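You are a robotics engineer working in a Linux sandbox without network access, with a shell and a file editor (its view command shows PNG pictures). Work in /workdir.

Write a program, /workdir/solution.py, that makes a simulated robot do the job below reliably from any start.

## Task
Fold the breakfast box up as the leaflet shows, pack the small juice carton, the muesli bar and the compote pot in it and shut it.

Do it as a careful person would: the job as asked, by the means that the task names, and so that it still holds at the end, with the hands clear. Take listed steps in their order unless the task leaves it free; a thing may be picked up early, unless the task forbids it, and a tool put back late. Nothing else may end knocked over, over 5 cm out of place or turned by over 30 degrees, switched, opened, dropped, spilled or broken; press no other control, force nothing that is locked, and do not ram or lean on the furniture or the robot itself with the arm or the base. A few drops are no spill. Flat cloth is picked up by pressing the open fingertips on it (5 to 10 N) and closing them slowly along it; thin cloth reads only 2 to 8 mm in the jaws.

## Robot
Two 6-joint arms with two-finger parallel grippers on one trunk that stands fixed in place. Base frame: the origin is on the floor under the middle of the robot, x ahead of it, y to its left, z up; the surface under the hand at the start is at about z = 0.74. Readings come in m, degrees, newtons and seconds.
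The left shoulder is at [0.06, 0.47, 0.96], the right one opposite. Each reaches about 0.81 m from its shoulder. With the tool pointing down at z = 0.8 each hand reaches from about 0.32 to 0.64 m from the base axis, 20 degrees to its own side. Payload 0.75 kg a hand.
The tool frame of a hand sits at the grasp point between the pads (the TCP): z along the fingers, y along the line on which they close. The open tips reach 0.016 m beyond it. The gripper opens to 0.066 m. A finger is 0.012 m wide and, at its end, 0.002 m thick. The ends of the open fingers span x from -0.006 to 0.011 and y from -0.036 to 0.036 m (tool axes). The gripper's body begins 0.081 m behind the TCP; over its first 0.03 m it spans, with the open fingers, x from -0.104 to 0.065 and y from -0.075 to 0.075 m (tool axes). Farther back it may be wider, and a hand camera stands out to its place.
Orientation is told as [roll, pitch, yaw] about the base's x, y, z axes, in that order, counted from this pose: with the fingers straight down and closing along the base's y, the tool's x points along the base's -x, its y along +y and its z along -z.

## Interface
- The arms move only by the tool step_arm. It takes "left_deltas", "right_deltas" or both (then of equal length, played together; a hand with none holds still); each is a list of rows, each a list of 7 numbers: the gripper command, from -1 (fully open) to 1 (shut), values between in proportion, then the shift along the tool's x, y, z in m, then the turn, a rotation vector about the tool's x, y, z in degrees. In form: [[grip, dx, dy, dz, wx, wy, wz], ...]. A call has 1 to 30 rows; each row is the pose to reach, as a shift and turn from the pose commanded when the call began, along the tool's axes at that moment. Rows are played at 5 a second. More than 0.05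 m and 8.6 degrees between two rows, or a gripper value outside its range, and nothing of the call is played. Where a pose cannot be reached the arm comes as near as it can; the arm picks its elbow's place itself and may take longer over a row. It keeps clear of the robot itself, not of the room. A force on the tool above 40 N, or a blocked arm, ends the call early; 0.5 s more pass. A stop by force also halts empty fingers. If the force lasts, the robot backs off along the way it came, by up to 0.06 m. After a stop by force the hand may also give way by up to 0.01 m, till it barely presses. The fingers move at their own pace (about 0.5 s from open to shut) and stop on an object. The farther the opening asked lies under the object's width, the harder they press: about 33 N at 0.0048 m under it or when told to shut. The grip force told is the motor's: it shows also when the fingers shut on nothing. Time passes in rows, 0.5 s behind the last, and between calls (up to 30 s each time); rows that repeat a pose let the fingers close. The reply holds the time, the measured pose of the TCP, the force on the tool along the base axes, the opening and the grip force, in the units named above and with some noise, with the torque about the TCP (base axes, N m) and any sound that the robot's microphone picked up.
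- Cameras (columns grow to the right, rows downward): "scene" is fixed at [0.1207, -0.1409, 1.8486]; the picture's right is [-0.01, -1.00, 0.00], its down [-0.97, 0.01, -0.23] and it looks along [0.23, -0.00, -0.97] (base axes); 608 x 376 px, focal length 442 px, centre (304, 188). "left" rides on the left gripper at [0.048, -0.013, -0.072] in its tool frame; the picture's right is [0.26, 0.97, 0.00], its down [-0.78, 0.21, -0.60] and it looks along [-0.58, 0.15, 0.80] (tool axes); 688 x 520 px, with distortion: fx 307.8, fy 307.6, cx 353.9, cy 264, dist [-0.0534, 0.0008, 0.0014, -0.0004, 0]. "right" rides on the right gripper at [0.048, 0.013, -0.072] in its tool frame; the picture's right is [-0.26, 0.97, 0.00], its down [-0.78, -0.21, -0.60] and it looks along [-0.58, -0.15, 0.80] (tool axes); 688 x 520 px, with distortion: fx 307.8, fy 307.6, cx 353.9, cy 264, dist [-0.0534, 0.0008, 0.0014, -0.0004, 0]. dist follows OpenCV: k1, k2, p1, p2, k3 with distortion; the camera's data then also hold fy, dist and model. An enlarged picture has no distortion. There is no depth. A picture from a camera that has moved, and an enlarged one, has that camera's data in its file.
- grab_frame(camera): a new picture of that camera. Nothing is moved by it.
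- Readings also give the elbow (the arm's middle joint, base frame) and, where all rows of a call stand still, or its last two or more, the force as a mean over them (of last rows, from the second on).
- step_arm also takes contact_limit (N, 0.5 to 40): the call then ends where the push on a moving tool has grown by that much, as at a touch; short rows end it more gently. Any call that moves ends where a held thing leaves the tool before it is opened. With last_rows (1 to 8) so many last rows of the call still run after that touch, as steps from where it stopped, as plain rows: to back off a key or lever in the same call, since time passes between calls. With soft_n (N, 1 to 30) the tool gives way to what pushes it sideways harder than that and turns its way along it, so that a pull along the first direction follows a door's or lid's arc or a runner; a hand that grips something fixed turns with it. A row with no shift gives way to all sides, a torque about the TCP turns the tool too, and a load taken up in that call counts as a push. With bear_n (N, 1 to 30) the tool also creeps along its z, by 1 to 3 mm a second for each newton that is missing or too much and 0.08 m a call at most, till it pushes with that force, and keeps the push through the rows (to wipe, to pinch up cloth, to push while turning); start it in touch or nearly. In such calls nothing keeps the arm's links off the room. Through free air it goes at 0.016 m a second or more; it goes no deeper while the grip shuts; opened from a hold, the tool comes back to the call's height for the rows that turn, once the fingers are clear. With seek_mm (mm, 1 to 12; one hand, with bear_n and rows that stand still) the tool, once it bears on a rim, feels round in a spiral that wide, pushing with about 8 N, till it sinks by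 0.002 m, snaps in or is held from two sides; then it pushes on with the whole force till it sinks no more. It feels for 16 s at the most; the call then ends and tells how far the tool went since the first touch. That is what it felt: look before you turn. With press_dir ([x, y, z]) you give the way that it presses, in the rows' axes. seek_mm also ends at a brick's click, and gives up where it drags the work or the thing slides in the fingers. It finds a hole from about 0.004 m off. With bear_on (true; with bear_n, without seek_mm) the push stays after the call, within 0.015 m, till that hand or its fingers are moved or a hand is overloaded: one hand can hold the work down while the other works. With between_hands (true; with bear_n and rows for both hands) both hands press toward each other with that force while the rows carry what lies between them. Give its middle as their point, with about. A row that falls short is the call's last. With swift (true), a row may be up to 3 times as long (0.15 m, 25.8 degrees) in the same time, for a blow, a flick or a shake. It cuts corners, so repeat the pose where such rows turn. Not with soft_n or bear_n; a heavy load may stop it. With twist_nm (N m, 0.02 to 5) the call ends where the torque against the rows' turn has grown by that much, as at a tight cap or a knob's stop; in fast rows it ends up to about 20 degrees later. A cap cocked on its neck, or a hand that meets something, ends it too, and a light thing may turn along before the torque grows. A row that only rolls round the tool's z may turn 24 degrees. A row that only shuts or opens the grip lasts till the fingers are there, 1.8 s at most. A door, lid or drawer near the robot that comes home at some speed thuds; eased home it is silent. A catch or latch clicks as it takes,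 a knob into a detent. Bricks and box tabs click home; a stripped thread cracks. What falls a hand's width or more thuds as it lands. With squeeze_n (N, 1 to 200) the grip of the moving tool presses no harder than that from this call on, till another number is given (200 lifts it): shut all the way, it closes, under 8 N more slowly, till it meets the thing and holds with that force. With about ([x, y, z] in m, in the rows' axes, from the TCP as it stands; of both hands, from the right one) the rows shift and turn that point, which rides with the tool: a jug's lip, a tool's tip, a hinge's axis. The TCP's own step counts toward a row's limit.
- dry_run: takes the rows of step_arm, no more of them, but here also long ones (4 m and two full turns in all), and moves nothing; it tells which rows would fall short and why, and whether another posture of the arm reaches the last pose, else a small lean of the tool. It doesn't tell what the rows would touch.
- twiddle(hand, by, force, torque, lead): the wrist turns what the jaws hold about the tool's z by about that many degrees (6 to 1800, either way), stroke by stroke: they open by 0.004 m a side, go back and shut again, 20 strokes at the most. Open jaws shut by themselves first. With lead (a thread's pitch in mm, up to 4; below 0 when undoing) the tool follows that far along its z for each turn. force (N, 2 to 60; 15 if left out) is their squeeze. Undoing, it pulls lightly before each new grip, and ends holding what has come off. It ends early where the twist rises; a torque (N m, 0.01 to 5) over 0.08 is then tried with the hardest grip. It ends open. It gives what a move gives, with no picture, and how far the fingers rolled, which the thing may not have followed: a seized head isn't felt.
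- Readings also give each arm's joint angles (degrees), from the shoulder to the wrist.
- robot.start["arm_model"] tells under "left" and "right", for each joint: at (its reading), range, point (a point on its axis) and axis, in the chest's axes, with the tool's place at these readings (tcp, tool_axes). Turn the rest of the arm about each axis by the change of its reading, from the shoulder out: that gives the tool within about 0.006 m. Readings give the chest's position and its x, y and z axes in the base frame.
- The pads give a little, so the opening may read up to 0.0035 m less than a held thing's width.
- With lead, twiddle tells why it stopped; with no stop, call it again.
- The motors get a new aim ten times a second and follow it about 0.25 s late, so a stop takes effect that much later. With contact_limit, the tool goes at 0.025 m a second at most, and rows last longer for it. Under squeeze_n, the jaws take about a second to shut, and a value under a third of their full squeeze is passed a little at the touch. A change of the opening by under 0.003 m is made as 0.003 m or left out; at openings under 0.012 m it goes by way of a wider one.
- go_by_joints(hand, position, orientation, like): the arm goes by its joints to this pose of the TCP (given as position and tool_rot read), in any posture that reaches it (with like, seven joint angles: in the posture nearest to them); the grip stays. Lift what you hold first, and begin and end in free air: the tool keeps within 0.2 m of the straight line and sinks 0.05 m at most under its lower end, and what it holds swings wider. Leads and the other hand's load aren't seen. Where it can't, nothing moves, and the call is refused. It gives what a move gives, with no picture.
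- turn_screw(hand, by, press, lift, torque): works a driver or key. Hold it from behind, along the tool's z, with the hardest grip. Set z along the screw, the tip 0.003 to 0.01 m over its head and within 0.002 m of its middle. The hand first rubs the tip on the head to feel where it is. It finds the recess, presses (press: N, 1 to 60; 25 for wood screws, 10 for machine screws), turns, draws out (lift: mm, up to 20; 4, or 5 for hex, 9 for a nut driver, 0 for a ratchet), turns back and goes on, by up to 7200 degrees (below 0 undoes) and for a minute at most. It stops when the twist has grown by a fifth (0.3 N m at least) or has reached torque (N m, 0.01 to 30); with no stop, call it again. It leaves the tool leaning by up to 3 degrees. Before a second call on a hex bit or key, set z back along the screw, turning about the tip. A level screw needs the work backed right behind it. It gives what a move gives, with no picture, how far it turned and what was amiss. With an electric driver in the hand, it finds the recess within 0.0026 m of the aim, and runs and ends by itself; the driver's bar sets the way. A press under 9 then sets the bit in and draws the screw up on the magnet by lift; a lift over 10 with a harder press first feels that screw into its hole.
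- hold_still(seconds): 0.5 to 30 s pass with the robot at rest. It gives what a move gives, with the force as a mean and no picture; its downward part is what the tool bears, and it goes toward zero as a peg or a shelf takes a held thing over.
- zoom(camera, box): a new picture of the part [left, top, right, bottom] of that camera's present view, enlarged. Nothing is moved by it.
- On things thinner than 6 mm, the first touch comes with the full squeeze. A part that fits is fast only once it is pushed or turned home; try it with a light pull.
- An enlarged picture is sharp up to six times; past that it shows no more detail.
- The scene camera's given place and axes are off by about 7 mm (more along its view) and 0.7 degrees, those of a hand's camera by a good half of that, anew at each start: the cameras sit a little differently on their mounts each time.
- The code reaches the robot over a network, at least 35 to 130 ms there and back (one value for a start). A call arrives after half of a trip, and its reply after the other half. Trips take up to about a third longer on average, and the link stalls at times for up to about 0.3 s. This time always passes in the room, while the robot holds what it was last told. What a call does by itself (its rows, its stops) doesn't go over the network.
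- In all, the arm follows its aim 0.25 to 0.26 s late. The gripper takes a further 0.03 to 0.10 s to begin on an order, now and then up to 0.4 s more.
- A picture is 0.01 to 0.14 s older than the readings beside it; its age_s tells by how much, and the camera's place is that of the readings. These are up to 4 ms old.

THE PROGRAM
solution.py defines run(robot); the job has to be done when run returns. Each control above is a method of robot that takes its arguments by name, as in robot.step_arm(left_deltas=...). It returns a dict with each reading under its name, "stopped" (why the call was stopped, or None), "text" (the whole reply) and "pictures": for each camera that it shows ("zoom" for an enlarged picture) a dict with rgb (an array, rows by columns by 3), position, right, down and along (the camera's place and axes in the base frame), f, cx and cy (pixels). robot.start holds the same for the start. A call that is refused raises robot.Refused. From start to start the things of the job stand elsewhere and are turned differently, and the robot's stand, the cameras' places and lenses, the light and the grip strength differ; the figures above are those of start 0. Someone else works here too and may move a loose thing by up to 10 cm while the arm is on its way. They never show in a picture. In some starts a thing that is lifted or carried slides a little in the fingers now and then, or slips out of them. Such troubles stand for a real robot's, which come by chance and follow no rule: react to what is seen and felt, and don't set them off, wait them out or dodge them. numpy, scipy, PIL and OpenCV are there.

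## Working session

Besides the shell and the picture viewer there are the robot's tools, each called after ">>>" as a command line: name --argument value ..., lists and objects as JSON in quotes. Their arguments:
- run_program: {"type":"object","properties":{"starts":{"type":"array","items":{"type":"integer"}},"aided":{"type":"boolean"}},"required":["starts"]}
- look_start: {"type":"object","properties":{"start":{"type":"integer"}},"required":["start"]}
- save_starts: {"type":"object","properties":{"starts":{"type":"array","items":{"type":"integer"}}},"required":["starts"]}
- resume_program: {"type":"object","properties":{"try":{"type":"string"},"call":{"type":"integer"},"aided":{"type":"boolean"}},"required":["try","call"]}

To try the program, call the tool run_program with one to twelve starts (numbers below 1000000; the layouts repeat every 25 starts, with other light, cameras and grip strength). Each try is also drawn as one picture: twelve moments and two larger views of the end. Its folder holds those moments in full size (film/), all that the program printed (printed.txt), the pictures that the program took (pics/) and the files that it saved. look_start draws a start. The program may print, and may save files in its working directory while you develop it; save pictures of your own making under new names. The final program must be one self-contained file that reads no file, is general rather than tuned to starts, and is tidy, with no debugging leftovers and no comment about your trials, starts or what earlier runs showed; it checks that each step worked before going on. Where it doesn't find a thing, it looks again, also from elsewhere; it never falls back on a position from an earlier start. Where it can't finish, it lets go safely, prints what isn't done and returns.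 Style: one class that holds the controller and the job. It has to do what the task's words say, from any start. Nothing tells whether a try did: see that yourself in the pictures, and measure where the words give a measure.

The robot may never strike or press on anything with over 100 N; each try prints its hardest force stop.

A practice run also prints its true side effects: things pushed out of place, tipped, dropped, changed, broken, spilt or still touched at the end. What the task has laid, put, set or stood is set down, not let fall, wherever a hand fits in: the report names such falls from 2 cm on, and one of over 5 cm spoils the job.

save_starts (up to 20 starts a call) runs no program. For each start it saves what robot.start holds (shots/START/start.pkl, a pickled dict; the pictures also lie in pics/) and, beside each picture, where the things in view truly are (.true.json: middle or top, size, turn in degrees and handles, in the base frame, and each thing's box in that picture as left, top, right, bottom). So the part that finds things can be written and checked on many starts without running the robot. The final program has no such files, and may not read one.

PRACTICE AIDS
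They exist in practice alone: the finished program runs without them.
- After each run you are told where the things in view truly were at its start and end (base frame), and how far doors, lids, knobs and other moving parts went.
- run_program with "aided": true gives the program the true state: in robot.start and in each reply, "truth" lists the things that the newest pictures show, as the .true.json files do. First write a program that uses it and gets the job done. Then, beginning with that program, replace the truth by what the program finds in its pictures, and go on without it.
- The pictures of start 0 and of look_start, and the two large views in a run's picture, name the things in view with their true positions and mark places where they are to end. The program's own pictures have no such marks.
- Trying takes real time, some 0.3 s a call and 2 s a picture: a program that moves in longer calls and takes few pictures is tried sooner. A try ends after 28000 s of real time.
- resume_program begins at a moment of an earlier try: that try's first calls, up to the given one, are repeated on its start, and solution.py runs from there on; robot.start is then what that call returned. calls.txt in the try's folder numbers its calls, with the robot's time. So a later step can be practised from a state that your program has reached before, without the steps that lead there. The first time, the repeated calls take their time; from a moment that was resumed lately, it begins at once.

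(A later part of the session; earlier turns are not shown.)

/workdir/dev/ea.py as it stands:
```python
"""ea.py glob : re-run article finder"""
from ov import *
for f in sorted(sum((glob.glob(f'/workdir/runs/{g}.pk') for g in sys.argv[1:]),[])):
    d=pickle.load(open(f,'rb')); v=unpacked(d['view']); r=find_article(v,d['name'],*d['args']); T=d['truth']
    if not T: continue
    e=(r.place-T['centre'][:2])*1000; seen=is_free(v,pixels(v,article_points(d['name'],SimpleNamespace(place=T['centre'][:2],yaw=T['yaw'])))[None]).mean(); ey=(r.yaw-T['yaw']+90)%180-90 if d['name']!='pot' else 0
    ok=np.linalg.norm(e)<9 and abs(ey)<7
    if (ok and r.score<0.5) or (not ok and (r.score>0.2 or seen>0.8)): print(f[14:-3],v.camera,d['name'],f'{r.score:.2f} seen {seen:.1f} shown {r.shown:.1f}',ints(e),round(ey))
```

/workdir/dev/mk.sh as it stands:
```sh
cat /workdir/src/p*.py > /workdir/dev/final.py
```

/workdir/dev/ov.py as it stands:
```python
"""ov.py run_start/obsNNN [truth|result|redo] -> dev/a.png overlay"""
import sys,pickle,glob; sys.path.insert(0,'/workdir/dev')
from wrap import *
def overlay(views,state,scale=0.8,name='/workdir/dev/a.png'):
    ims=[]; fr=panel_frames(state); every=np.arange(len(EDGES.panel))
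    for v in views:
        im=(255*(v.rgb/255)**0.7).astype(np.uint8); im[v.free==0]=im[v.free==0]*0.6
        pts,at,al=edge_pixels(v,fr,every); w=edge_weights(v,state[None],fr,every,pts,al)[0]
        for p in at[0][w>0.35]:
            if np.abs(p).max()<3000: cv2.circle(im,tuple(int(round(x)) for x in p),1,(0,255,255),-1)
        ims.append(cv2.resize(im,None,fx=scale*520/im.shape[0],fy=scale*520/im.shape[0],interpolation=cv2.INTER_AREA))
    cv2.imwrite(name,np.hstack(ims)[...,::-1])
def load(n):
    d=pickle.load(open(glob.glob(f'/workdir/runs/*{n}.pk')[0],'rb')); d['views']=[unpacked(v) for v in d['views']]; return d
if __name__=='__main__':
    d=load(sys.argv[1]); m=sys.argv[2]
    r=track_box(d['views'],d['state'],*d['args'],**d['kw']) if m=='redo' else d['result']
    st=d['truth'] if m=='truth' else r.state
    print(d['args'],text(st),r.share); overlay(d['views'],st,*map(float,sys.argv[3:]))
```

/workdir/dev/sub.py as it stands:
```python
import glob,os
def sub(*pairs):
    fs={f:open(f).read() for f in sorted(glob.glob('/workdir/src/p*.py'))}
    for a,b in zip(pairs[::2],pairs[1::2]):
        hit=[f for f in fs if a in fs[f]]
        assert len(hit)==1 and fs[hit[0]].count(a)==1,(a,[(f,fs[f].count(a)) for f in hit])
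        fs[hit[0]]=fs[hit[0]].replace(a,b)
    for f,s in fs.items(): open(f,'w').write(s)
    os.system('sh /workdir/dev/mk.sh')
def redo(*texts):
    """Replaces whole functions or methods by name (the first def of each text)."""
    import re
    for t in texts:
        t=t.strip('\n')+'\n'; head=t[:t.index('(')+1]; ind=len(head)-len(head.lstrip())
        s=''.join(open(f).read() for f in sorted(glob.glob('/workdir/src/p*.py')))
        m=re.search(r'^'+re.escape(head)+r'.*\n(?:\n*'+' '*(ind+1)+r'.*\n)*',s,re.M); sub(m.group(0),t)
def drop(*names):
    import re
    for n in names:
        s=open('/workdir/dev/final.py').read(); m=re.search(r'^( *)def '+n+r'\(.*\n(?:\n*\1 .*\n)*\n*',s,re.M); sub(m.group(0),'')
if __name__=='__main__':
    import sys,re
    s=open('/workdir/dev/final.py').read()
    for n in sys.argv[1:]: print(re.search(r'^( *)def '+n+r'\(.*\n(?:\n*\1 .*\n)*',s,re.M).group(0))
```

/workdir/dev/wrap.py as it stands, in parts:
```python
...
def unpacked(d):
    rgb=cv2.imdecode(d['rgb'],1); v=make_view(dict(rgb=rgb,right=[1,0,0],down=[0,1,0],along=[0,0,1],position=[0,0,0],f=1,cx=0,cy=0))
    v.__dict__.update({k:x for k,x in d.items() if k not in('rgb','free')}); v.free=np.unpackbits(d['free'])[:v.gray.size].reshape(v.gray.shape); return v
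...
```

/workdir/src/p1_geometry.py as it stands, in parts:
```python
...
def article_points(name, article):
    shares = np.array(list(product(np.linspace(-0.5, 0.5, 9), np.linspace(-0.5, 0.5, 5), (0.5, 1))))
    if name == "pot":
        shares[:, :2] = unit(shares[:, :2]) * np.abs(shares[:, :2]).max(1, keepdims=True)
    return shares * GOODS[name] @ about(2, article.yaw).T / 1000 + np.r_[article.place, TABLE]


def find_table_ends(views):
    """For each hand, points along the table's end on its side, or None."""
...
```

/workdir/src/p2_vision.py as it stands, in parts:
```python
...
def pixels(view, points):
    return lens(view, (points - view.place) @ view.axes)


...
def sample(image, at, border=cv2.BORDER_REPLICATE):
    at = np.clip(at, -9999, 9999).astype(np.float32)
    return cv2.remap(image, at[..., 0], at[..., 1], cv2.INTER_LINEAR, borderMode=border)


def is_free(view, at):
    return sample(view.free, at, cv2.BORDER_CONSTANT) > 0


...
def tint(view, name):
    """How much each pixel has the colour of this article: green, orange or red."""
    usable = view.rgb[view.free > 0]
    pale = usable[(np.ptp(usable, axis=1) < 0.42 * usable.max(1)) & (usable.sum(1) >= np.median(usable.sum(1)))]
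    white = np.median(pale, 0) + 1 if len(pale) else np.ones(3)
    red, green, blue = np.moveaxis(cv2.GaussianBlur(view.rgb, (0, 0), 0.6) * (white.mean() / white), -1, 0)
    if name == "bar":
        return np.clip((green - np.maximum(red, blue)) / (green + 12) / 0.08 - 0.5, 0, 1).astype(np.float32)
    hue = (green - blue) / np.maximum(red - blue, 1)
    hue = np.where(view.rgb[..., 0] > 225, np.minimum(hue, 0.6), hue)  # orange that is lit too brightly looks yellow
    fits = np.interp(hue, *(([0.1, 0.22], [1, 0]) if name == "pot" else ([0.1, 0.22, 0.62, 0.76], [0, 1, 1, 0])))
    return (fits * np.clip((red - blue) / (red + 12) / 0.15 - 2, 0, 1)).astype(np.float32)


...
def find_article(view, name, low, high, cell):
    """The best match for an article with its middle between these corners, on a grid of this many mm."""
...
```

```bash
cd /workdir; cat src/p4_job.py | sed -n '331,$p'; tail -n 45 src/p2_vision.py | head -5; grep -n "def find_table_ends" -A32 dev/final.py
```

```text
        def on_ear(angle, radius=None, returning=False):
            stand = np.interp(180 if returning else angle, [0, 40, 90, 150], [leaning, 88, 86, 67]) if loose else 89
            radius = radius or np.interp(angle, [45, 160], [42, 32])
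            tip = self.on_panel(hand, ear, (stand, angle), 103.5 + radius, end * 86, -3)[0]
            azimuth = np.interp(angle, [55, 90, 125, 160], [0, 5, 12, 22] if wall == "back" else [0, 0, 0, -6])
            return np.maximum(tip, [-1, -1, TABLE + 0.027]), self.tool(hand, azimuth, 41), 0

        self.travel(hand, *on_ear(min(first + 4, 30), 85))
        sweep = np.linspace(first, min(165 + 5 * self.tries, 178), 13)
        self.move(hand, *map(on_ear, sweep), step=12)
        self.wait(1.5 + 3 * self.tries)
        self.move(hand, *[on_ear(angle, None, True) for angle in range(145, 69, -15)], on_ear(30, 75, True), step=12)
        self.box[STATE.index(ear)] = 90
        self.stand_by(hand)
        self.observe({wall: (45, 110), ear: (0, 130)})
        return self.angle(ear) > 81

    def erect_back(self, hand):
        """Pushes the back wall upright from behind, by the lid's wing, if it leans out."""
        self.hold_front(OTHER[hand])
        if self.angle("back") > 85:
            return True
        behind, ahead = 85 + 125 * cos(self.angle("back")), 52 - 9 * self.tries
        self.travel(hand, *self.at(hand, 200, behind, 120, self.tool(hand, 0, 20, 90), 0))
        self.move(hand, self.at(hand, 120, behind, 120))
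        self.move(hand, self.at(hand, 120, ahead, 125), step=15)
        self.move(hand, self.at(hand, 120, 90, 125), step=5)
        self.move(hand, self.at(hand, 200, 90, 125))
        self.stand_by(hand)
        self.observe({"back": (55, 110), "lid": (-20, 20)})
        return self.angle("back") > 83

    def fork(self, hand, x, y, z, pitch=42, lean=8, gap=40):
        """A waypoint with the fingers one over the other, given by the lower and outer fingertip."""
        axes = self.tool(hand, 0, pitch, -90) @ about(1, -lean)
        outward = axes[:, 1] * np.sign(axes[:, 1] @ self.vector(hand, 1, 0, -1))
        return self.spot(hand, x, y, z) - outward * gap / 2000, axes, gap

    def move_fork(self, hand, *stages, **options):
        self.move(hand, *[self.fork(hand, *stage) for stage in stages], **options)

    def raise_flap(self, hand):
        """The holding hand tips the box so that a finger gets under the side flap and lays it over the ears."""
        holder = OTHER[hand]
        self.travel(hand, *self.fork(hand, 262, -20, 40, 42, 0))
        self.move_fork(hand, (238, -20, 6, 42, 0), step=15)
        self.settle(hand)
        (level, axes), edge = self.aim(holder), self.spot(holder, 105.7, 0, 0)
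        tipping = turn(5 * np.cross(self.vector(hand, 1, 0, 0), UP))
        self.move(holder, (edge + tipping @ (self.pose(holder)[0] - edge) + 0.002 * UP, tipping @ axes, None), step=4)
        self.move_fork(hand, (210, -20, 6, 42, 0), (200, -20, 32, 42, 0, 64), step=10)
        self.move(holder, (level, axes, None), step=4)
        self.press(holder, level, 5)
        self.move_fork(hand, (182, -20, 55, 42, 0, 64), (155, -20, 74, 42, 3, 64), (120, -20, 84, 42, 6, 64),
                       (92, -20, 80, 42, 10, 64), (86, -20, 70, 42, 10, 64), (90, -20, 66, 42, 10), step=10)

    def iron_ridge(self, hand):
        """Breaks the crease on top of the outer wall with the back of a finger."""
        for depth in range(2, 8):
            self.move_fork(hand, (87 - depth, -20, 59 - 1.4 * depth, 42, 10), step=4, push=self.vector(hand, -1, 0, -4))
            if self.reply[f"{hand}_wrist_force"][2] > 16:
                break
        self.move_fork(hand, (90, -20, 68, 42, 10), (110, -20, 72, 42, 8, 10), step=10)

    def roll_side(self, hand):
        """One finger holds the outer wall upright while the other rolls the inner wall in."""
        self.move_fork(hand, (185, -20, 66, 42, 8, 10), (180, -20, 38, 42, 8, 36), (140, -22, 38, 42, 8, 36),
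                       (125, -22, 45, 42, 8, 36), (107, -24, 49, 42, 8, 36), step=12)
        self.move_fork(hand, (107.5, -26, 47, 50, 11, 36), (108, -28, 44, 66, 14, 35), (108, -26, 41, 78, 16, 32),
                       (108, -22, 36, 90, 18, 28), (108, -14, 21, 90, 21, 22), step=7)

    def lock_side(self, hand):
        """Pinches the double wall and draws it down until both its tabs have clicked into the floor."""
        tip, axes, _ = self.fork(hand, 106.5, -12, 21, 90, 21, 6)
        for _ in range(2):
            self.move(hand, *[(tip, axes, 0)] * 5, squeeze_n=200)
            for squeeze, depth in ((14, 0.005), (7, 0.009), (3, 0.013)):
                if self.clicks < 2:
                    self.press(hand, tip - depth * UP, 0.7 * squeeze, step=2, squeeze_n=squeeze)
            self.shift(hand, UP)
            self.grip(hand, 26, squeeze=14)
            if self.clicks >= 2:
                break
            self.move(hand, (tip + 0.008 * UP, None, None))
        self.move_fork(hand, (114, -30, 80, 90, 21, 26), (200, -40, 110, 90, 21, 26), squeeze_n=200)

    def fold_side(self, hand):
        outer, ridge, inner = (f"{hand} {part}" for part in ("outer", "ridge", "inner"))
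        if self.tries:
            self.observe({outer: (0, 100), ridge: (0, 110), inner: (0, 120)})
        if self.angle(outer) < 85:
            self.clicks = 0
            self.hold_front(OTHER[hand])
            self.raise_flap(hand)
            self.iron_ridge(hand)
            self.roll_side(hand)
            self.lock_side(hand)
        elif self.clicks < 2:
            self.travel(hand, *self.fork(hand, 125, -30, 85, 90, 21, 56))
            self.move_fork(hand, (120, -14, 24, 90, 21, 56), (108, -14, 21, 90, 21, 22), step=12)
            self.lock_side(hand)
        self.box[[STATE.index(crease) for crease in (outer, ridge, inner)]] = 90
        self.stand_by(hand)
        if self.clicks < 2 - self.tries // 2:
            return False
        self.observe({"back": (70, 105)} if self.clicks >= 2 else {"back": (70, 105), outer: (40, 100)})
        return self.angle(outer) >= 85

    def by_lid(self, hand, lid, x, up, ahead, gap, pitch=28, lean=1.0):
        """A waypoint given by the front fingertip: up from the lid's hinge and ahead of the lid, at this angle."""
        swing, axes = about(2, self.box[2]) @ about(0, lid), self.tool(hand, 0, pitch, lean=lid * lean)
        rear = axes[:, 1] * np.sign(axes[:, 1] @ swing[:, 1])
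        return self.spot(hand, 0, 58.5, 59) + (swing @ [SIDE[hand] * x, -ahead, up] + rear * gap / 2) / 1000, axes, gap

    def hold_lid(self):
        """The left hand pinches the lid and bends it back, out of the way of the packing."""
        hand = "left"
        self.hold_front("right")
        lid = self.angle("back") + self.angle("lid") - 90
        self.travel(hand, *self.by_lid(hand, lid, 175, 80, 25, 50))
        self.move(hand, self.by_lid(hand, lid, 72, 45, 25, 50), step=15)
        self.grip(hand, 0)
        self.check_pinch(hand)
        self.holds[hand] = "lid"
        for stages in (np.linspace(lid, -68, 5), (-60, -45, LID_BACK)):
            self.move(hand, *[self.by_lid(hand, angle, 72, 45, 0, 0) for angle in stages], step=12)
            self.wait(2)
        self.box[STATE.index("lid")] = LID_BACK
        self.let_go("right")
        self.stand_by("right")
        self.observe({"lid": (-60, 10)})

    def bend_tuck(self):
        """Bends the tuck flap so that it still springs outward; that is what keeps the lid shut."""
        hand = "right"

        def on_tuck(angle):
            return self.by_lid(hand, LID_BACK, 40, 114.6 + 42 * cos(angle), 42 * sin(angle), 0, 45,
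                               np.interp(angle, [0, 50], [0.8, 0]))

        sweep = [on_tuck(angle) for angle in np.linspace(self.angle("tuck") - 35, 127 + 7 * self.tries, 10)]
        self.travel(hand, sweep[0][0] + self.vector(hand, 0.1, 0, 0.02), *sweep[0][1:])
        self.move(hand, *sweep, step=12)
        self.move(hand, *map(on_tuck, (80, 60, 40, 20)), step=8)
        self.shift(hand, self.vector(hand, 150, 0, 0))
        self.box[STATE.index("tuck")] = 60

    def bend_wings(self):
        """Each hand folds its wing flat on the lid; they let go one after the other, so that the box stays."""
        for hand in ("right", "left"):
            def on_wing(angle, radius=38, gap=OPEN):
                return self.by_lid(hand, LID_BACK, 98 + radius * cos(angle), 59, radius * sin(angle), gap)

            if self.holds[hand]:
                self.grip(hand, 30)
                self.move(hand, self.by_lid(hand, LID_BACK, 168, 59, 15, 30), on_wing(-15, 70))
            else:
                self.travel(hand, *on_wing(-15, 70))
            sweep = [on_wing(angle, 38, min(OPEN, 170 - angle)) for angle in np.linspace(-12, 130, 9)]
            self.play({hand: self.route(hand, on_wing(-28)) + sweep + [on_wing(145, 36, 26), on_wing(160, 35, 14),
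                                                                       on_wing(176, 34, 0)]}, squeeze_n=200)
            self.holds[hand] = "wing"
        for hand in ("right", "left"):
            self.move(hand, *[self.by_lid(hand, LID_BACK, x, 59, ahead, gap)
                              for x, ahead, gap in ((68, 12, 14), (76, 24, 27), (112, 24, 27))], step=8)
            self.move(hand, self.by_lid(hand, LID_BACK, 185, 59, 24, 27))
            self.box[STATE.index(f"{hand} wing")], self.holds[hand] = 95, None
            if hand == "right":
                self.pin(hand, self.spot(hand, 88, -32, 60), self.tool(hand, 10, 41), 8)
        self.let_go("right", 0)

    def bend_flaps(self):
        creases = {"lid": (-60, 20), "tuck": (0, 100), "left wing": (0, 112), "right wing": (0, 112)}
        if self.tries:
            self.stand_by(*HANDS, high=True)
            self.observe(creases)
        self.hold_lid()
        if self.angle("tuck") < 48:
            self.bend_tuck()
        self.bend_wings()
        self.stand_by(*HANDS, high=True)
        self.observe(creases, shift=30)
        return self.angle("tuck") > 45 and min(self.angle("left wing"), self.angle("right wing")) > 86

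    def place_box(self, place=None):
        """Takes the open box by its front wall to the work place, or to this one, unless it is there."""
        hand, leeway, place = "right", [8, 12, 5], self.work_place() if place is None else place
        if np.all(np.abs(self.box[:3] - place) < leeway):
            return True
        self.travel(hand, *self.at(hand, 25, -58.5, 85, self.tool(hand, 0, 62), 22))
        self.move(hand, self.at(hand, 5, -58.5, 44), step=15)
        self.grip(hand, 0)
        self.check_pinch(hand)
        self.box[:3] = place
        self.move(hand, self.at(hand, 5, -58.5, 44, self.tool(hand, 0, 62)), step=8)
        self.let_go(hand, 20)
        self.stand_by(hand)
        self.observe(shift=30)
        return np.all(np.abs(self.box[:3] - place) < leeway)

    def square_wings(self):
        """Presses the wings outward to a right angle, so that they will pass beside the goods."""
        hand, axes = "right", self.tool("right", 86, 38)
        creases = {"lid": (-60, 10), "left wing": (60, 112), "right wing": (60, 112)}
        if self.tries:
            self.stand_by(*HANDS, high=True)
            self.observe(creases)
        for side in HANDS:
            if self.angle(f"{side} wing") > 96:
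                beside, against = (self.on_panel(side, f"{side} wing", (90, self.angle("lid"), angle), 138, 180, 6)[0]
                                   for angle in (122, 92 - 2 * self.tries))
                self.travel(hand, beside - 0.09 * axes[:, 2], axes, 0)
                self.move(hand, (beside, None, None), step=15)
                self.settle(hand)
                self.move(hand, (against, None, None), step=4)
                self.move(hand, (beside, None, None), (beside - 0.09 * axes[:, 2], None, None), step=15)
        self.stand_by(*HANDS, high=True)
        self.observe(creases)
        return max(self.angle("left wing"), self.angle("right wing")) < 99 + 2 * self.tries

    def on_lid(self, lid, x, up, axes=None):
        return self.on_panel("left", "lid", (90, lid), x, 116.5 + up, -5)[0], axes, 0

    def lower_lid(self):
        """The left hand pushes the lid forward from behind, so far that it stays half shut."""
        lid, flat, steep = self.angle("lid"), self.tool("left", -8, 25, lean=-20), self.tool("left", -25, 45)
        self.travel("left", *self.on_lid(lid - 18, 190, 100, flat if lid < 5 else steep))
        self.move("left", self.on_lid(lid - 20, 60, 100))
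        stages = [(angle, np.interp(angle - lid, [0, 40], [50, 5]), 102, flat if angle < 0 else steep)
                  for angle in np.linspace(lid, 55, 6)]
        self.move("left", *[self.on_lid(*stage) for stage in stages[:3]], step=12)
        self.move("left", *[self.on_lid(*stage) for stage in stages[3:]], step=12)
        self.move("left", *[self.on_lid(angle, 5, 102) for angle in (66, 76, 76, 76)], step=10)
        self.move("left", self.on_lid(60, 5, 102), self.on_lid(40, 5, 102), self.on_lid(15, 5, 102), step=10)
        self.observe({"lid": (10, 70)}, shift=30)

    def by_rear_tip(self, point, lean, gap):
        axes = self.tool("right", 0, 86, 180, lean)
        return point - gap / 2000 * self.vector("right", 0, cos(lean), sin(lean)), axes, gap

    def across_corner(self, lid, tuck, spread=0):
        """The right hand's waypoint with one fingertip on the lid and one on the tuck flap, equally far from their crease."""
        point = self.on_panel("right", "lid", (90, lid), 0, 231.1 - CORNER_GRIP, CARD / 2)[0]
        return self.by_rear_tip(point, lid + tuck / 2 - 90, min(2 * CORNER_GRIP * cos(tuck / 2) + 1 + spread, OPEN))

    def over_lid(self, lid, lean):
        return self.by_rear_tip(self.on_panel("right", "lid", (90, lid), 0, 231.1 - CORNER_GRIP, CARD)[0], lean, OPEN)

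    def tuck_in(self):
        """The left hand backs the box. The right one pinches across the lid's front corner, which bends the tuck flap
        in, and takes it down behind the front wall."""
        self.travel("left", *self.at("left", -10, 85, 55, self.tool("left", -28, 35), 0))
        self.move("left", self.at("left", 12, 68, 38))
        self.settle("left")
        self.move("left", self.at("left", 12, 59, 38), step=5)
        self.holds["left"] = "box"
        self.observe({"lid": (10, 70), "tuck": (20, 110)})
        hand, lid, tuck, bent = "right", self.angle("lid"), self.angle("tuck"), 116 + 2 * self.tries
        (tip, axes, gap), inward = self.across_corner(lid, tuck), self.vector(hand, 0, 2.5 + 0.5 * self.tries, 0)
        self.travel(hand, tip - 0.035 * axes[:, 2], axes, gap)
        self.move(hand, (tip, None, None), self.across_corner(max(lid + 2, 52), tuck), step=8)
        self.play({hand: [self.across_corner(55, angle) for angle in np.linspace(tuck, bent, 9)],
                   "left": self.route("left", (None, None, None))}, {hand: inward, "left": -0.4 * inward})
        self.move(hand, self.across_corner(62, bent), self.across_corner(70, 112), step=6, push=inward)
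        self.move(hand, *[self.across_corner(70, 112 - spread, spread) for spread in (5, 10, 15, 20)], self.over_lid(72, 10))
        self.move("left", self.at("left", -10, 85, 55))
        self.box[STATE.index("lid")], self.holds["left"] = 70, None

    def press_lid(self):
        """Presses the lid home under one fingertip, unless something is in its way."""
        hand = "right"
        for lid in (80, 85, 89):
            if lid > self.angle("lid"):
                self.move(hand, self.over_lid(lid, 0), step=6)
                if self.pose(hand)[0][2] > self.aim(hand)[0][2] + 0.007:
                    break
        else:
            self.press(hand, self.over_lid(91, 0)[0], 4)
        self.shift(hand, 70 * UP, step=15)

    def shut(self):
        self.stand_by(*HANDS, high=True)
        self.observe({"lid": (-60, 95)})
        if self.angle("lid") < 25:
            self.place_box(SHUTTING_PLACE)
            self.stand_by("right", high=True)
            self.lower_lid()
        if self.angle("lid") < 66:
            self.tuck_in()
        else:
            self.travel("right", *self.over_lid(self.angle("lid") - 15, 0))
        self.press_lid()
        self.box[STATE.index("tuck")] = 89
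        self.stand_by(*HANDS)
        self.observe({"lid": (20, 95)})
        return self.angle("lid") > 85 - min(self.tries, 2)

    # ------------------------------------------------------------------------------------------------ the order of work

    def attempt(self, step, *arguments):
        """Repeats a step until its own check says that it has worked."""
        for self.tries in range(6):
            try:
                if step(*arguments):
                    return True
            except (RuntimeError, self.robot.Refused) as trouble:
                print(f"Trouble: {trouble}")
                self.withdraw()
        return False

    def steps(self):
        yield "find the flat box", self.calibrate
        yield "find the table's ends", self.find_table
        yield "find the goods", self.look_around
        yield "move the goods aside", self.clear_goods
        yield "lay the flat box straight", self.align_blank
        for wall in END:
            yield f"fold up the {wall} wall", self.fold_wall, wall
        for hand in HANDS:
            for wall in END:
                yield f"fold in the {hand} {wall} ear", self.fold_ear, hand, wall
            yield "set the back wall upright", self.erect_back, hand
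            yield f"roll in and lock the {hand} wall", self.fold_side, hand
        yield "bend the lid's flaps", self.bend_flaps
        yield "set the box straight", self.place_box
        for name in GOODS:
            yield f"pack the {name}", self.pack, name
        yield "square the wings", self.square_wings
        yield "shut the lid", self.shut

    def work(self):
        steps = list(self.steps())
        while steps and self.attempt(*steps[0][1:]):
            steps.pop(0)
        try:
            if steps:
                self.withdraw()
            self.rest(*HANDS)
        except (RuntimeError, self.robot.Refused) as trouble:
            print(f"Trouble: {trouble}")
        print("Not done: " + ", ".join(step[0] for step in steps) if steps else "The box is folded, packed and shut.")


def run(robot):
    BreakfastPacker(robot).work()
def find_article(view, name, low, high, cell):
    """The best match for an article with its middle between these corners, on a grid of this many mm."""
    height, rim = GOODS[name][2], int(110 / cell)
    xs, ys = (np.arange(-rim, (b - a) * 1000 / cell + rim) * cell / 1000 + a for a, b in zip(low, high))
    at = plane_pixels(view, xs, ys, TABLE + height / 1000)
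290:def find_table_ends(views):
291-    """For each hand, points along the table's end on its side, or None."""
292-    ends = np.array(list(product(np.arange(0.26, 0.7, 0.01), (TABLE_LENGTH / 2, -TABLE_LENGTH / 2), [TABLE])))
293-    options = np.array([ends @ about(2, yaw).T + [0, y, 0] for yaw in range(-10, 11) for y in np.arange(-0.2, 0.2, 0.005)])
294-    support = sum(edge_support(view, pixels(view, options), pixels(view, options + [0.01, 0, 0]) - pixels(view, options),
295-                               0.012) for view in views)
296-    scores = np.sqrt(np.maximum(support.reshape(len(options), -1, 2).mean(1), 0.01).prod(1))
297-    return {hand: options[scores.argmax(), k::2] for k, hand in enumerate(HANDS)} if scores.max() > 0.3 else None
298-
299-
300-def leaflet_points(place):
301-    return on_leaflet(place[None], *np.mgrid[-210:211:15, 0:301:15].reshape(2, -1))[0]
302-
303-
304-def on_leaflet(places, across, up):
305-    """Points (m) on the face of the leaflet, which leans back: places by points."""
306-    points = np.c_[across, up * cos(62), up * sin(62)] @ about(2, places[:, 2]).transpose(0, 2, 1)
307-    return (points + places[:, None] * [1, 1, 0]) / 1000 + TABLE * UP
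308-
309-
310-# ---------------------------------------------------------------------------------------------------- pictures
311-
312-DIRECTIONS = 12
313-
314-
315-def make_view(picture):
316-    left, _, right = np.linalg.svd(np.array([picture["right"], picture["down"], picture["along"]], float).T)
317-    rgb = np.asarray(picture["rgb"], np.float32)
318-    gray = np.log(cv2.GaussianBlur(rgb.mean(2), (0, 0), 0.8) + 8)
319-    return SimpleNamespace(rgb=rgb, gray=gray, grain=np.median(np.abs(np.gradient(gray, axis=1))[gray >= np.median(gray)]),
320-                           place=np.array(picture["position"], float), axes=left @ right, dist=picture.get("dist"),
321-                           focal=np.array([picture["f"], picture.get("fy", picture["f"])]),
322-                           centre=np.array([picture["cx"], picture["cy"]]) - 0.5,
```

```bash
cd /workdir/dev; cat > pc.py <<'EOF'
from ov import *
import sys
rows=[]
for f in sorted(sum((glob.glob(f'/workdir/runs/{g}.pk') for g in sys.argv[1:]),[])):
    d=pickle.load(open(f,'rb'))
    if d['name']!='pot' or not d['truth']: continue
    v=unpacked(d['view']); T=d['truth']; c=np.array(T['centre'])
    if c[2]>0.765: continue
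    r=find_article(v,'pot',c[:2]-0.02,c[:2]+0.02,1.5)
    cc=r.place if r.score>0.1 else c[:2]
    a=np.radians(np.arange(0,360,10)); pts=np.c_[cc[0]+0.02*np.cos(a),cc[1]+0.02*np.sin(a),np.full(36,TABLE+GOODS['pot'][2]/1000)]
    at=pixels(v,pts)[None]; fr=is_free(v,at)[0]
    if fr.mean()<0.9: continue
    usable = v.rgb[v.free > 0]
    pale = usable[(np.ptp(usable, axis=1) < 0.42 * usable.max(1)) & (usable.sum(1) >= np.median(usable.sum(1)))]
    white = np.median(pale, 0) + 1
    col=np.median(sample(v.rgb,at)[0],0); R,G,B=col*(white.mean()/white)
    d3=v.place-pts.mean(0); el=np.degrees(np.arcsin(d3[2]/np.linalg.norm(d3)))
    rows.append((r.score,f'{f[14:-3]} {v.camera} sc {r.score:.2f} el {el:.0f} dist {np.linalg.norm(d3):.2f} rgb {col.astype(int)} sat {(R-B)/(R+12):.2f} rg {(R-G)/(R+12):.2f} hue {(G-B)/max(R-B,1):.2f}'))
rows.sort()
print(len(rows))
for r in rows[:45]: print(r[1])
EOF
python pc.py '079*/art*' '078*/art*'
```

```text
133
079_start106/art029 right sc 0.11 el 35 dist 0.48 rgb [182 100  90] sat 0.33 rg 0.36 hue -0.08
079_start106/art038 right sc 0.12 el 36 dist 0.48 rgb [176  97  85] sat 0.34 rg 0.36 hue -0.04
079_start106/art020 right sc 0.14 el 36 dist 0.48 rgb [170  91  83] sat 0.34 rg 0.38 hue -0.11
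079_start106/art006 right sc 0.14 el 36 dist 0.49 rgb [165  91  83] sat 0.32 rg 0.35 hue -0.09
079_start106/art009 right sc 0.15 el 33 dist 0.58 rgb [194 111  99] sat 0.34 rg 0.35 hue -0.04
079_start106/art021 right sc 0.16 el 33 dist 0.58 rgb [184 103  91] sat 0.35 rg 0.36 hue -0.03
079_start106/art028 scene sc 0.22 el 28 dist 3.26 rgb [155 100  81] sat 0.36 rg 0.28 hue 0.22
079_start106/art019 scene sc 0.23 el 28 dist 3.26 rgb [154 101  81] sat 0.35 rg 0.27 hue 0.25
079_start106/art037 scene sc 0.24 el 28 dist 3.26 rgb [154 100  79] sat 0.37 rg 0.27 hue 0.26
079_start106/art003 scene sc 0.25 el 28 dist 3.26 rgb [153 101  77] sat 0.38 rg 0.27 hue 0.28
078_start56/art010 right sc 0.32 el 30 dist 0.14 rgb [170  94  84] sat 0.30 rg 0.32 hue -0.07
078_start56/art002 scene sc 0.61 el 43 dist 1.73 rgb [128  42  29] sat 0.60 rg 0.55 hue 0.09
079_start107/art003 scene sc 0.64 el 37 dist 1.37 rgb [131  33  27] sat 0.64 rg 0.64 hue 0.00
079_start111/art001 scene sc 0.65 el 52 dist 1.77 rgb [130  38  31] sat 0.61 rg 0.60 hue 0.02
078_start28/art003 scene sc 0.67 el 28 dist 1.22 rgb [128  39  30] sat 0.58 rg 0.57 hue 0.03
079_start103/art002 scene sc 0.70 el 30 dist 1.20 rgb [146  43  35] sat 0.62 rg 0.62 hue 0.01
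079_start102/art003 scene sc 0.70 el 34 dist 1.21 rgb [139  52  41] sat 0.55 rg 0.51 hue 0.07
079_start100/art009 right sc 0.71 el 39 dist 0.14 rgb [174  75  64] sat 0.45 rg 0.46 hue -0.02
078_start42/art001 scene sc 0.73 el 36 dist 1.71 rgb [148  55  44] sat 0.53 rg 0.52 hue 0.01
078_start54/art002 scene sc 0.75 el 54 dist 1.71 rgb [151  44  37] sat 0.61 rg 0.61 hue -0.00
078_start46/art003 scene sc 0.77 el 59 dist 0.95 rgb [116  27  25] sat 0.66 rg 0.67 hue -0.01
079_start120/art002 scene sc 0.77 el 56 dist 1.33 rgb [133  36  30] sat 0.62 rg 0.63 hue -0.00
078_start59/art002 scene sc 0.79 el 38 dist 1.20 rgb [138  39  31] sat 0.62 rg 0.61 hue 0.01
078_start39/art003 scene sc 0.82 el 33 dist 1.15 rgb [131  38  30] sat 0.62 rg 0.61 hue 0.01
078_start60/art001 scene sc 0.86 el 61 dist 1.33 rgb [126  27  22] sat 0.67 rg 0.67 hue -0.01
079_start100/art008 right sc 0.87 el 40 dist 0.27 rgb [188  79  68] sat 0.47 rg 0.48 hue -0.02
079_start109/art003 scene sc 0.88 el 37 dist 1.24 rgb [130  34  31] sat 0.62 rg 0.63 hue -0.02
079_start102/art049 right sc 0.89 el 69 dist 0.13 rgb [152  25  27] sat 0.69 rg 0.74 hue -0.07
079_start112/art018 right sc 0.91 el 71 dist 0.12 rgb [149  18  22] sat 0.75 rg 0.79 hue -0.06
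078_start42/art059 right sc 0.91 el 73 dist 0.18 rgb [83 17 12] sat 0.67 rg 0.65 hue 0.03
079_start111/art047 right sc 0.91 el 72 dist 0.17 rgb [71 13 12] sat 0.63 rg 0.65 hue -0.02
079_start102/art015 right sc 0.92 el 69 dist 0.13 rgb [112  15  15] sat 0.72 rg 0.75 hue -0.04
079_start101/art047 right sc 0.92 el 72 dist 0.17 rgb [102  18  15] sat 0.68 rg 0.68 hue -0.01
078_start47/art049 right sc 0.92 el 73 dist 0.17 rgb [113  29  24] sat 0.61 rg 0.62 hue -0.02
078_start47/art001 scene sc 0.92 el 61 dist 0.96 rgb [161  39  31] sat 0.64 rg 0.66 hue -0.02
078_start46/art051 right sc 0.92 el 71 dist 0.18 rgb [71 11  9] sat 0.67 rg 0.66 hue 0.01
078_start45/art001 scene sc 0.92 el 62 dist 0.96 rgb [148  39  38] sat 0.62 rg 0.64 hue -0.04
079_start109/art057 right sc 0.92 el 70 dist 0.18 rgb [78 14 11] sat 0.66 rg 0.67 hue -0.00
078_start60/art047 right sc 0.92 el 73 dist 0.17 rgb [96 17 14] sat 0.68 rg 0.68 hue -0.00
079_start108/art003 scene sc 0.92 el 67 dist 0.96 rgb [153  36  33] sat 0.64 rg 0.66 hue -0.03
079_start112/art057 right sc 0.92 el 74 dist 0.17 rgb [84 14 11] sat 0.69 rg 0.69 hue 0.01
079_start102/art048 right sc 0.93 el 78 dist 0.23 rgb [145  21  23] sat 0.70 rg 0.75 hue -0.08
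079_start101/art001 scene sc 0.93 el 56 dist 1.08 rgb [154  36  35] sat 0.65 rg 0.68 hue -0.05
078_start39/art051 right sc 0.93 el 73 dist 0.18 rgb [106  22  16] sat 0.68 rg 0.67 hue 0.01
078_start49/art057 right sc 0.93 el 68 dist 0.13 rgb [184  30  32] sat 0.70 rg 0.75 hue -0.06
```

```bash
cd /workdir/dev; python ea.py '079*/art*' '078*/art*' > /tmp/ea_before.txt; python - <<'EOF'
from sub import *
sub('''    fits = np.interp(hue, *(([0.1, 0.22], [1, 0]) if name == "pot" else ([0.1, 0.22, 0.62, 0.76], [0, 1, 1, 0])))
    return (fits * np.clip((red - blue) / (red + 12) / 0.15 - 2, 0, 1)).astype(np.float32)
''','''    if name == "pot":
        fits = np.interp(hue, [0.1, 0.22], [1, 0]) * np.interp((red - green) / (red + 12), [0.18, 0.3], [0, 1])
    else:
        fits = np.interp(hue, [0.1, 0.22, 0.62, 0.76], [0, 1, 1, 0]) * np.interp((red - blue) / (red + 12), [0.3, 0.45], [0, 1])
    return fits.astype(np.float32)
''')
EOF
python ea.py '079*/art*' '078*/art*' > /tmp/ea_after.txt; grep -v start106 /tmp/ea_before.txt; echo; grep pot /tmp/ea_after.txt
```

```text
078_start28/art001 scene juice 0.67 seen 1.0 shown 1.0 (7,9) 5
078_start28/art002 scene bar 0.85 seen 1.0 shown 1.0 (-4,11) 1
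078_start28/art003 scene pot 0.67 seen 1.0 shown 1.0 (6,7) 0
078_start39/art007 right bar 0.51 seen 0.4 shown 0.6 (-7,-23) 3
078_start39/art040 left bar 0.80 seen 0.0 shown 0.8 (-368,-14) 90
078_start39/art045 right juice 0.69 seen 0.4 shown 0.9 (-340,-1) 88
078_start39/art050 right pot 0.80 seen 0.3 shown 0.8 (-360,82) 0
078_start42/art007 right bar 0.35 seen 0.2 shown 0.4 (12,-34) -2
078_start42/art048 left bar 0.77 seen 0.0 shown 0.9 (-374,-17) -90
078_start42/art053 right juice 0.58 seen 0.3 shown 0.9 (-338,-12) 86
078_start42/art054 right juice 0.42 seen 0.8 shown 0.8 (4,-6) -4
078_start42/art058 right pot 0.80 seen 0.2 shown 0.8 (-362,73) 0
078_start44/art004 right juice 0.20 seen 0.0 shown 1.0 (145,130) -80
078_start44/art006 right juice 0.34 seen 0.4 shown 1.0 (-23,34) -62
078_start44/art040 left bar 0.75 seen 0.0 shown 0.9 (-383,-14) 20
078_start44/art045 right juice 0.66 seen 0.2 shown 0.9 (-344,-10) 87
078_start44/art050 right pot 0.86 seen 0.1 shown 0.9 (-370,68) 0
078_start45/art002 scene bar 0.74 seen 1.0 shown 1.0 (-12,-2) 1
078_start46/art002 scene bar 0.81 seen 1.0 shown 1.0 (-7,-11) 2
078_start46/art004 right juice 0.41 seen 0.3 shown 0.2 (-4,-4) 2
078_start46/art040 left bar 0.74 seen 0.0 shown 0.8 (-378,-17) 85
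078_start46/art045 right juice 0.59 seen 0.4 shown 0.9 (-341,-4) 88
078_start46/art046 right juice 0.46 seen 0.9 shown 0.9 (0,-3) -3
078_start46/art050 right pot 0.84 seen 0.2 shown 0.9 (-368,77) 0
078_start47/art003 scene bar 0.77 seen 1.0 shown 1.0 (-8,-5) 0
078_start47/art036 left bar 0.76 seen 0.0 shown 0.8 (-387,-20) -88
078_start47/art039 right juice 0.22 seen 0.4 shown 0.3 (-10,-1) 3
078_start47/art043 right juice 0.55 seen 0.2 shown 0.9 (-352,-16) -90
078_start47/art048 right pot 0.84 seen 0.0 shown 0.9 (-369,72) 0
078_start49/art008 right bar 0.23 seen 0.2 shown 0.8 (10,-52) 81
078_start49/art019 scene juice 0.52 seen 0.7 shown 0.8 (-2,-6) 12
078_start49/art049 left bar 0.81 seen 0.0 shown 0.8 (-378,-15) 86
078_start49/art054 right juice 0.51 seen 0.1 shown 0.9 (-345,-2) -80
078_start49/art059 right pot 0.81 seen 0.0 shown 0.9 (-372,78) 0
078_start54/art034 left bar 0.74 seen 0.0 shown 0.8 (-378,-12) 52
078_start54/art037 right juice 0.40 seen 0.4 shown 0.6 (-17,32) 60
078_start54/art041 right juice 0.51 seen 0.2 shown 0.9 (-342,-3) 88
078_start54/art046 right pot 0.82 seen 0.0 shown 0.9 (-364,79) 0
078_start56/art001 scene juice 0.36 seen 0.4 shown 0.3 (0,-8) -5
078_start56/art003 scene bar 0.56 seen 1.0 shown 1.0 (0,-11) 4
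078_start56/art010 right pot 0.32 seen 1.0 shown 1.0 (-4,-5) 0
078_start56/art011 left bar 0.96 seen 1.0 shown 1.0 (9,-7) 0
078_start56/art012 left bar 0.95 seen 1.0 shown 1.0 (9,-7) 0
078_start56/art036 left bar 0.95 seen 1.0 shown 1.0 (12,-2) -1
078_start56/art037 left bar 0.93 seen 1.0 shown 1.0 (10,-2) -1
078_start56/art039 left bar 0.78 seen 0.0 shown 0.9 (-379,-13) -88
078_start56/art044 right juice 0.50 seen 0.3 shown 0.8 (-344,-5) -90
078_start56/art053 right juice 0.73 seen 1.0 shown 1.0 (19,-4) -3
078_start56/art054 right juice 0.81 seen 0.9 shown 1.0 (14,-3) -2
078_start56/art055 scene juice 0.33 seen 1.0 shown 1.0 (16,0) 54
078_start56/art059 right juice 0.73 seen 1.0 shown 1.0 (17,-3) -3
078_start56/art060 right juice 0.79 seen 0.9 shown 1.0 (14,-3) -2
078_start59/art007 right bar 0.37 seen 0.4 shown 0.7 (4,-19) 10
078_start59/art008 left bar 0.27 seen 0.3 shown 0.8 (25,2) 41
078_start59/art009 left bar 0.32 seen 0.3 shown 0.8 (-17,-40) 73
078_start60/art036 left bar 0.75 seen 0.0 shown 0.8 (-378,-6) -87
078_start60/art041 right juice 0.57 seen 0.0 shown 0.9 (-342,-2) 22
078_start60/art046 right pot 0.84 seen 0.0 shown 0.9 (-360,83) 0
079_start100/art001 scene bar 0.61 seen 0.7 shown 0.9 (0,19) -6
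079_start100/art003 scene juice 0.65 seen 1.0 shown 1.0 (3,10) 2
079_start100/art039 left bar 0.76 seen 0.0 shown 0.8 (-376,-7) -89
079_start100/art044 right juice 0.67 seen 0.0 shown 0.9 (-342,-3) -26
079_start100/art049 right pot 0.83 seen 0.1 shown 0.8 (-362,83) 0
079_start101/art003 scene bar 0.80 seen 1.0 shown 1.0 (-10,-2) -4
079_start101/art036 left bar 0.76 seen 0.0 shown 0.8 (-371,-10) -90
079_start101/art041 right juice 0.53 seen 0.1 shown 0.9 (-337,-1) 86
079_start101/art042 right juice 0.46 seen 0.9 shown 0.9 (-3,0) 0
079_start101/art046 right pot 0.83 seen 0.0 shown 0.9 (-358,85) 0
079_start102/art001 scene juice 0.63 seen 1.0 shown 1.0 (-13,2) 0
079_start102/art041 left bar 0.77 seen 0.0 shown 0.8 (-379,-21) 86
079_start102/art046 right juice 0.69 seen 0.3 shown 0.9 (-348,-20) 89
079_start102/art051 right pot 0.66 seen 0.0 shown 0.8 (-362,68) 0
079_start103/art001 scene bar 0.84 seen 1.0 shown 1.0 (-4,14) -2
079_start103/art002 scene pot 0.70 seen 1.0 shown 1.0 (6,7) 0
079_start103/art003 scene juice 0.56 seen 1.0 shown 1.0 (7,9) 2
079_start103/art005 right juice 0.96 seen 1.0 shown 1.0 (7,6) 2
079_start103/art006 right juice 0.87 seen 1.0 shown 1.0 (6,7) 2
079_start103/art008 right pot 0.95 seen 1.0 shown 1.0 (7,7) 0
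079_start103/art036 left bar 0.78 seen 0.0 shown 0.8 (-384,-3) -20
079_start103/art039 right juice 0.81 seen 0.9 shown 1.0 (7,7) 0
079_start103/art040 scene juice 0.51 seen 1.0 shown 1.0 (8,11) 4
079_start103/art041 right juice 0.93 seen 1.0 shown 1.0 (8,6) 1
079_start103/art042 right juice 0.62 seen 1.0 shown 1.0 (8,7) 1
079_start103/art044 right juice 0.48 seen 0.3 shown 0.8 (-347,-1) 84
079_start103/art047 right pot 0.93 seen 1.0 shown 1.0 (9,4) 0
079_start103/art049 right pot 0.73 seen 0.2 shown 0.9 (-356,80) 0
079_start105/art001 scene pot 0.41 seen 0.6 shown 0.8 (0,9) 0
079_start105/art010 right juice 0.43 seen 0.8 shown 1.0 (8,-5) 0
079_start105/art014 right pot 0.50 seen 0.6 shown 0.6 (-1,6) 0
079_start105/art048 left bar 0.79 seen 0.0 shown 0.9 (-376,-14) -88
079_start105/art053 right juice 0.53 seen 0.4 shown 0.8 (-345,-7) -89
079_start105/art058 right pot 0.85 seen 0.3 shown 0.9 (-364,76) 0
079_start107/art005 right pot 0.95 seen 1.0 shown 1.0 (7,9) 0
079_start107/art006 right pot 0.94 seen 1.0 shown 1.0 (7,7) 0
079_start107/art036 left bar 0.79 seen 0.0 shown 0.8 (-372,0) 86
079_start107/art039 right juice 0.76 seen 1.0 shown 1.0 (7,6) 0
079_start107/art041 right juice 0.61 seen 0.4 shown 0.9 (-342,6) 89
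079_start107/art042 right juice 0.41 seen 0.8 shown 0.8 (0,1) 0
079_start107/art046 right pot 0.83 seen 0.2 shown 0.9 (-362,88) 0
079_start108/art036 left bar 0.80 seen 0.0 shown 0.8 (-380,-17) 88
079_start108/art041 right juice 0.47 seen 0.2 shown 0.8 (-346,-14) -90
079_start108/art046 right pot 0.85 seen 0.0 shown 0.9 (-368,70) 0
079_start109/art046 left bar 0.73 seen 0.0 shown 0.8 (-384,-19) -89
079_start109/art051 right juice 0.47 seen 0.2 shown 0.9 (-348,-7) 86
079_start109/art056 right pot 0.83 seen 0.0 shown 0.8 (-366,76) 0
079_start111/art002 scene juice 0.27 seen 0.0 shown 1.0 (236,117) 68
079_start111/art003 scene bar 0.70 seen 1.0 shown 1.0 (-11,-12) -4
079_start111/art036 left bar 0.73 seen 0.0 shown 0.9 (-383,-18) 86
079_start111/art041 right juice 0.63 seen 0.2 shown 0.9 (-348,-8) 88
079_start111/art046 right pot 0.83 seen 0.0 shown 0.9 (-369,75) 0
079_start112/art002 scene pot 0.40 seen 0.5 shown 0.5 (2,-4) 0
079_start112/art046 left bar 0.81 seen 0.0 shown 0.9 (-369,-4) 90
079_start112/art051 right juice 0.59 seen 0.5 shown 0.8 (-340,-8) 88
079_start112/art056 right pot 0.82 seen 0.1 shown 0.9 (-361,82) 0
079_start120/art001 scene juice 0.28 seen 0.0 shown 1.0 (125,23) -70
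079_start120/art003 scene bar 0.71 seen 1.0 shown 1.0 (-15,-2) 2
079_start120/art037 left bar 0.78 seen 0.0 shown 0.8 (-380,-14) 88
079_start120/art042 right juice 0.51 seen 0.3 shown 0.8 (-348,-4) -90
079_start120/art047 right pot 0.83 seen 0.1 shown 0.9 (-367,82) 0

078_start39/art050 right pot 0.80 seen 0.3 shown 0.8 (-360,82) 0
078_start42/art058 right pot 0.79 seen 0.2 shown 0.8 (-363,73) 0
078_start44/art050 right pot 0.83 seen 0.1 shown 0.9 (-370,68) 0
078_start46/art050 right pot 0.81 seen 0.2 shown 0.9 (-368,77) 0
078_start47/art048 right pot 0.83 seen 0.0 shown 0.9 (-369,72) 0
078_start49/art059 right pot 0.81 seen 0.0 shown 0.9 (-372,78) 0
078_start54/art046 right pot 0.82 seen 0.0 shown 0.9 (-364,79) 0
078_start60/art046 right pot 0.84 seen 0.0 shown 0.9 (-360,83) 0
079_start100/art049 right pot 0.82 seen 0.1 shown 0.8 (-362,83) 0
079_start101/art046 right pot 0.83 seen 0.0 shown 0.9 (-358,85) 0
079_start102/art051 right pot 0.65 seen 0.0 shown 0.8 (-362,68) 0
079_start103/art008 right pot 0.95 seen 1.0 shown 1.0 (7,7) 0
079_start103/art047 right pot 0.93 seen 1.0 shown 1.0 (9,4) 0
079_start103/art049 right pot 0.72 seen 0.2 shown 0.9 (-356,80) 0
079_start105/art001 scene pot 0.49 seen 0.6 shown 0.8 (3,6) 0
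079_start105/art014 right pot 0.50 seen 0.6 shown 0.6 (-1,6) 0
079_start105/art058 right pot 0.85 seen 0.3 shown 0.9 (-364,76) 0
079_start106/art003 scene pot 0.31 seen 0.8 shown 1.0 (-3,-20) 0
079_start106/art006 right pot 0.82 seen 1.0 shown 1.0 (-6,-8) 0
079_start106/art009 right pot 0.68 seen 0.8 shown 1.0 (-6,-8) 0
079_start106/art013 right pot 0.11 seen 0.4 shown 0.3 (0,-2) 0
079_start106/art016 left pot 0.35 seen 0.0 shown 1.0 (33,865) 0
079_start106/art017 left pot 0.35 seen 0.0 shown 1.0 (42,880) 0
079_start106/art019 scene pot 0.28 seen 0.8 shown 1.0 (-6,-20) 0
079_start106/art020 right pot 0.83 seen 1.0 shown 1.0 (-6,-8) 0
079_start106/art021 right pot 0.73 seen 0.8 shown 1.0 (-6,-8) 0
079_start106/art023 right pot 0.12 seen 0.4 shown 0.3 (0,-2) 0
079_start106/art025 left pot 0.35 seen 0.0 shown 1.0 (30,865) 0
079_start106/art026 left pot 0.32 seen 0.0 shown 1.0 (42,880) 0
079_start106/art028 scene pot 0.36 seen 0.8 shown 1.0 (42,913) 0
079_start106/art029 right pot 0.80 seen 1.0 shown 1.0 (-6,-8) 0
079_start106/art032 right pot 0.11 seen 0.4 shown 0.3 (-3,-2) 0
079_start106/art034 left pot 0.32 seen 0.0 shown 1.0 (36,868) 0
079_start106/art035 left pot 0.28 seen 0.0 shown 1.0 (39,880) 0
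079_start106/art037 scene pot 0.33 seen 0.8 shown 1.0 (48,913) 0
079_start106/art038 right pot 0.82 seen 1.0 shown 1.0 (-6,-8) 0
079_start106/art039 right pot 0.68 seen 0.8 shown 0.9 (-6,-8) 0
079_start106/art041 right pot 0.13 seen 0.4 shown 0.3 (-3,-2) 0
079_start106/art043 left pot 0.34 seen 0.0 shown 1.0 (33,871) 0
079_start106/art044 left pot 0.36 seen 0.0 shown 1.0 (42,880) 0
079_start107/art005 right pot 0.94 seen 1.0 shown 1.0 (7,9) 0
079_start107/art006 right pot 0.93 seen 1.0 shown 1.0 (7,7) 0
079_start107/art046 right pot 0.83 seen 0.2 shown 0.9 (-362,88) 0
079_start108/art046 right pot 0.85 seen 0.0 shown 0.9 (-368,70) 0
079_start109/art056 right pot 0.82 seen 0.0 shown 0.8 (-366,74) 0
079_start111/art046 right pot 0.83 seen 0.0 shown 0.9 (-369,75) 0
079_start112/art002 scene pot 0.41 seen 0.5 shown 0.5 (2,-4) 0
079_start112/art056 right pot 0.80 seen 0.1 shown 0.9 (-361,80) 0
079_start120/art047 right pot 0.83 seen 0.1 shown 0.9 (-367,82) 0
```

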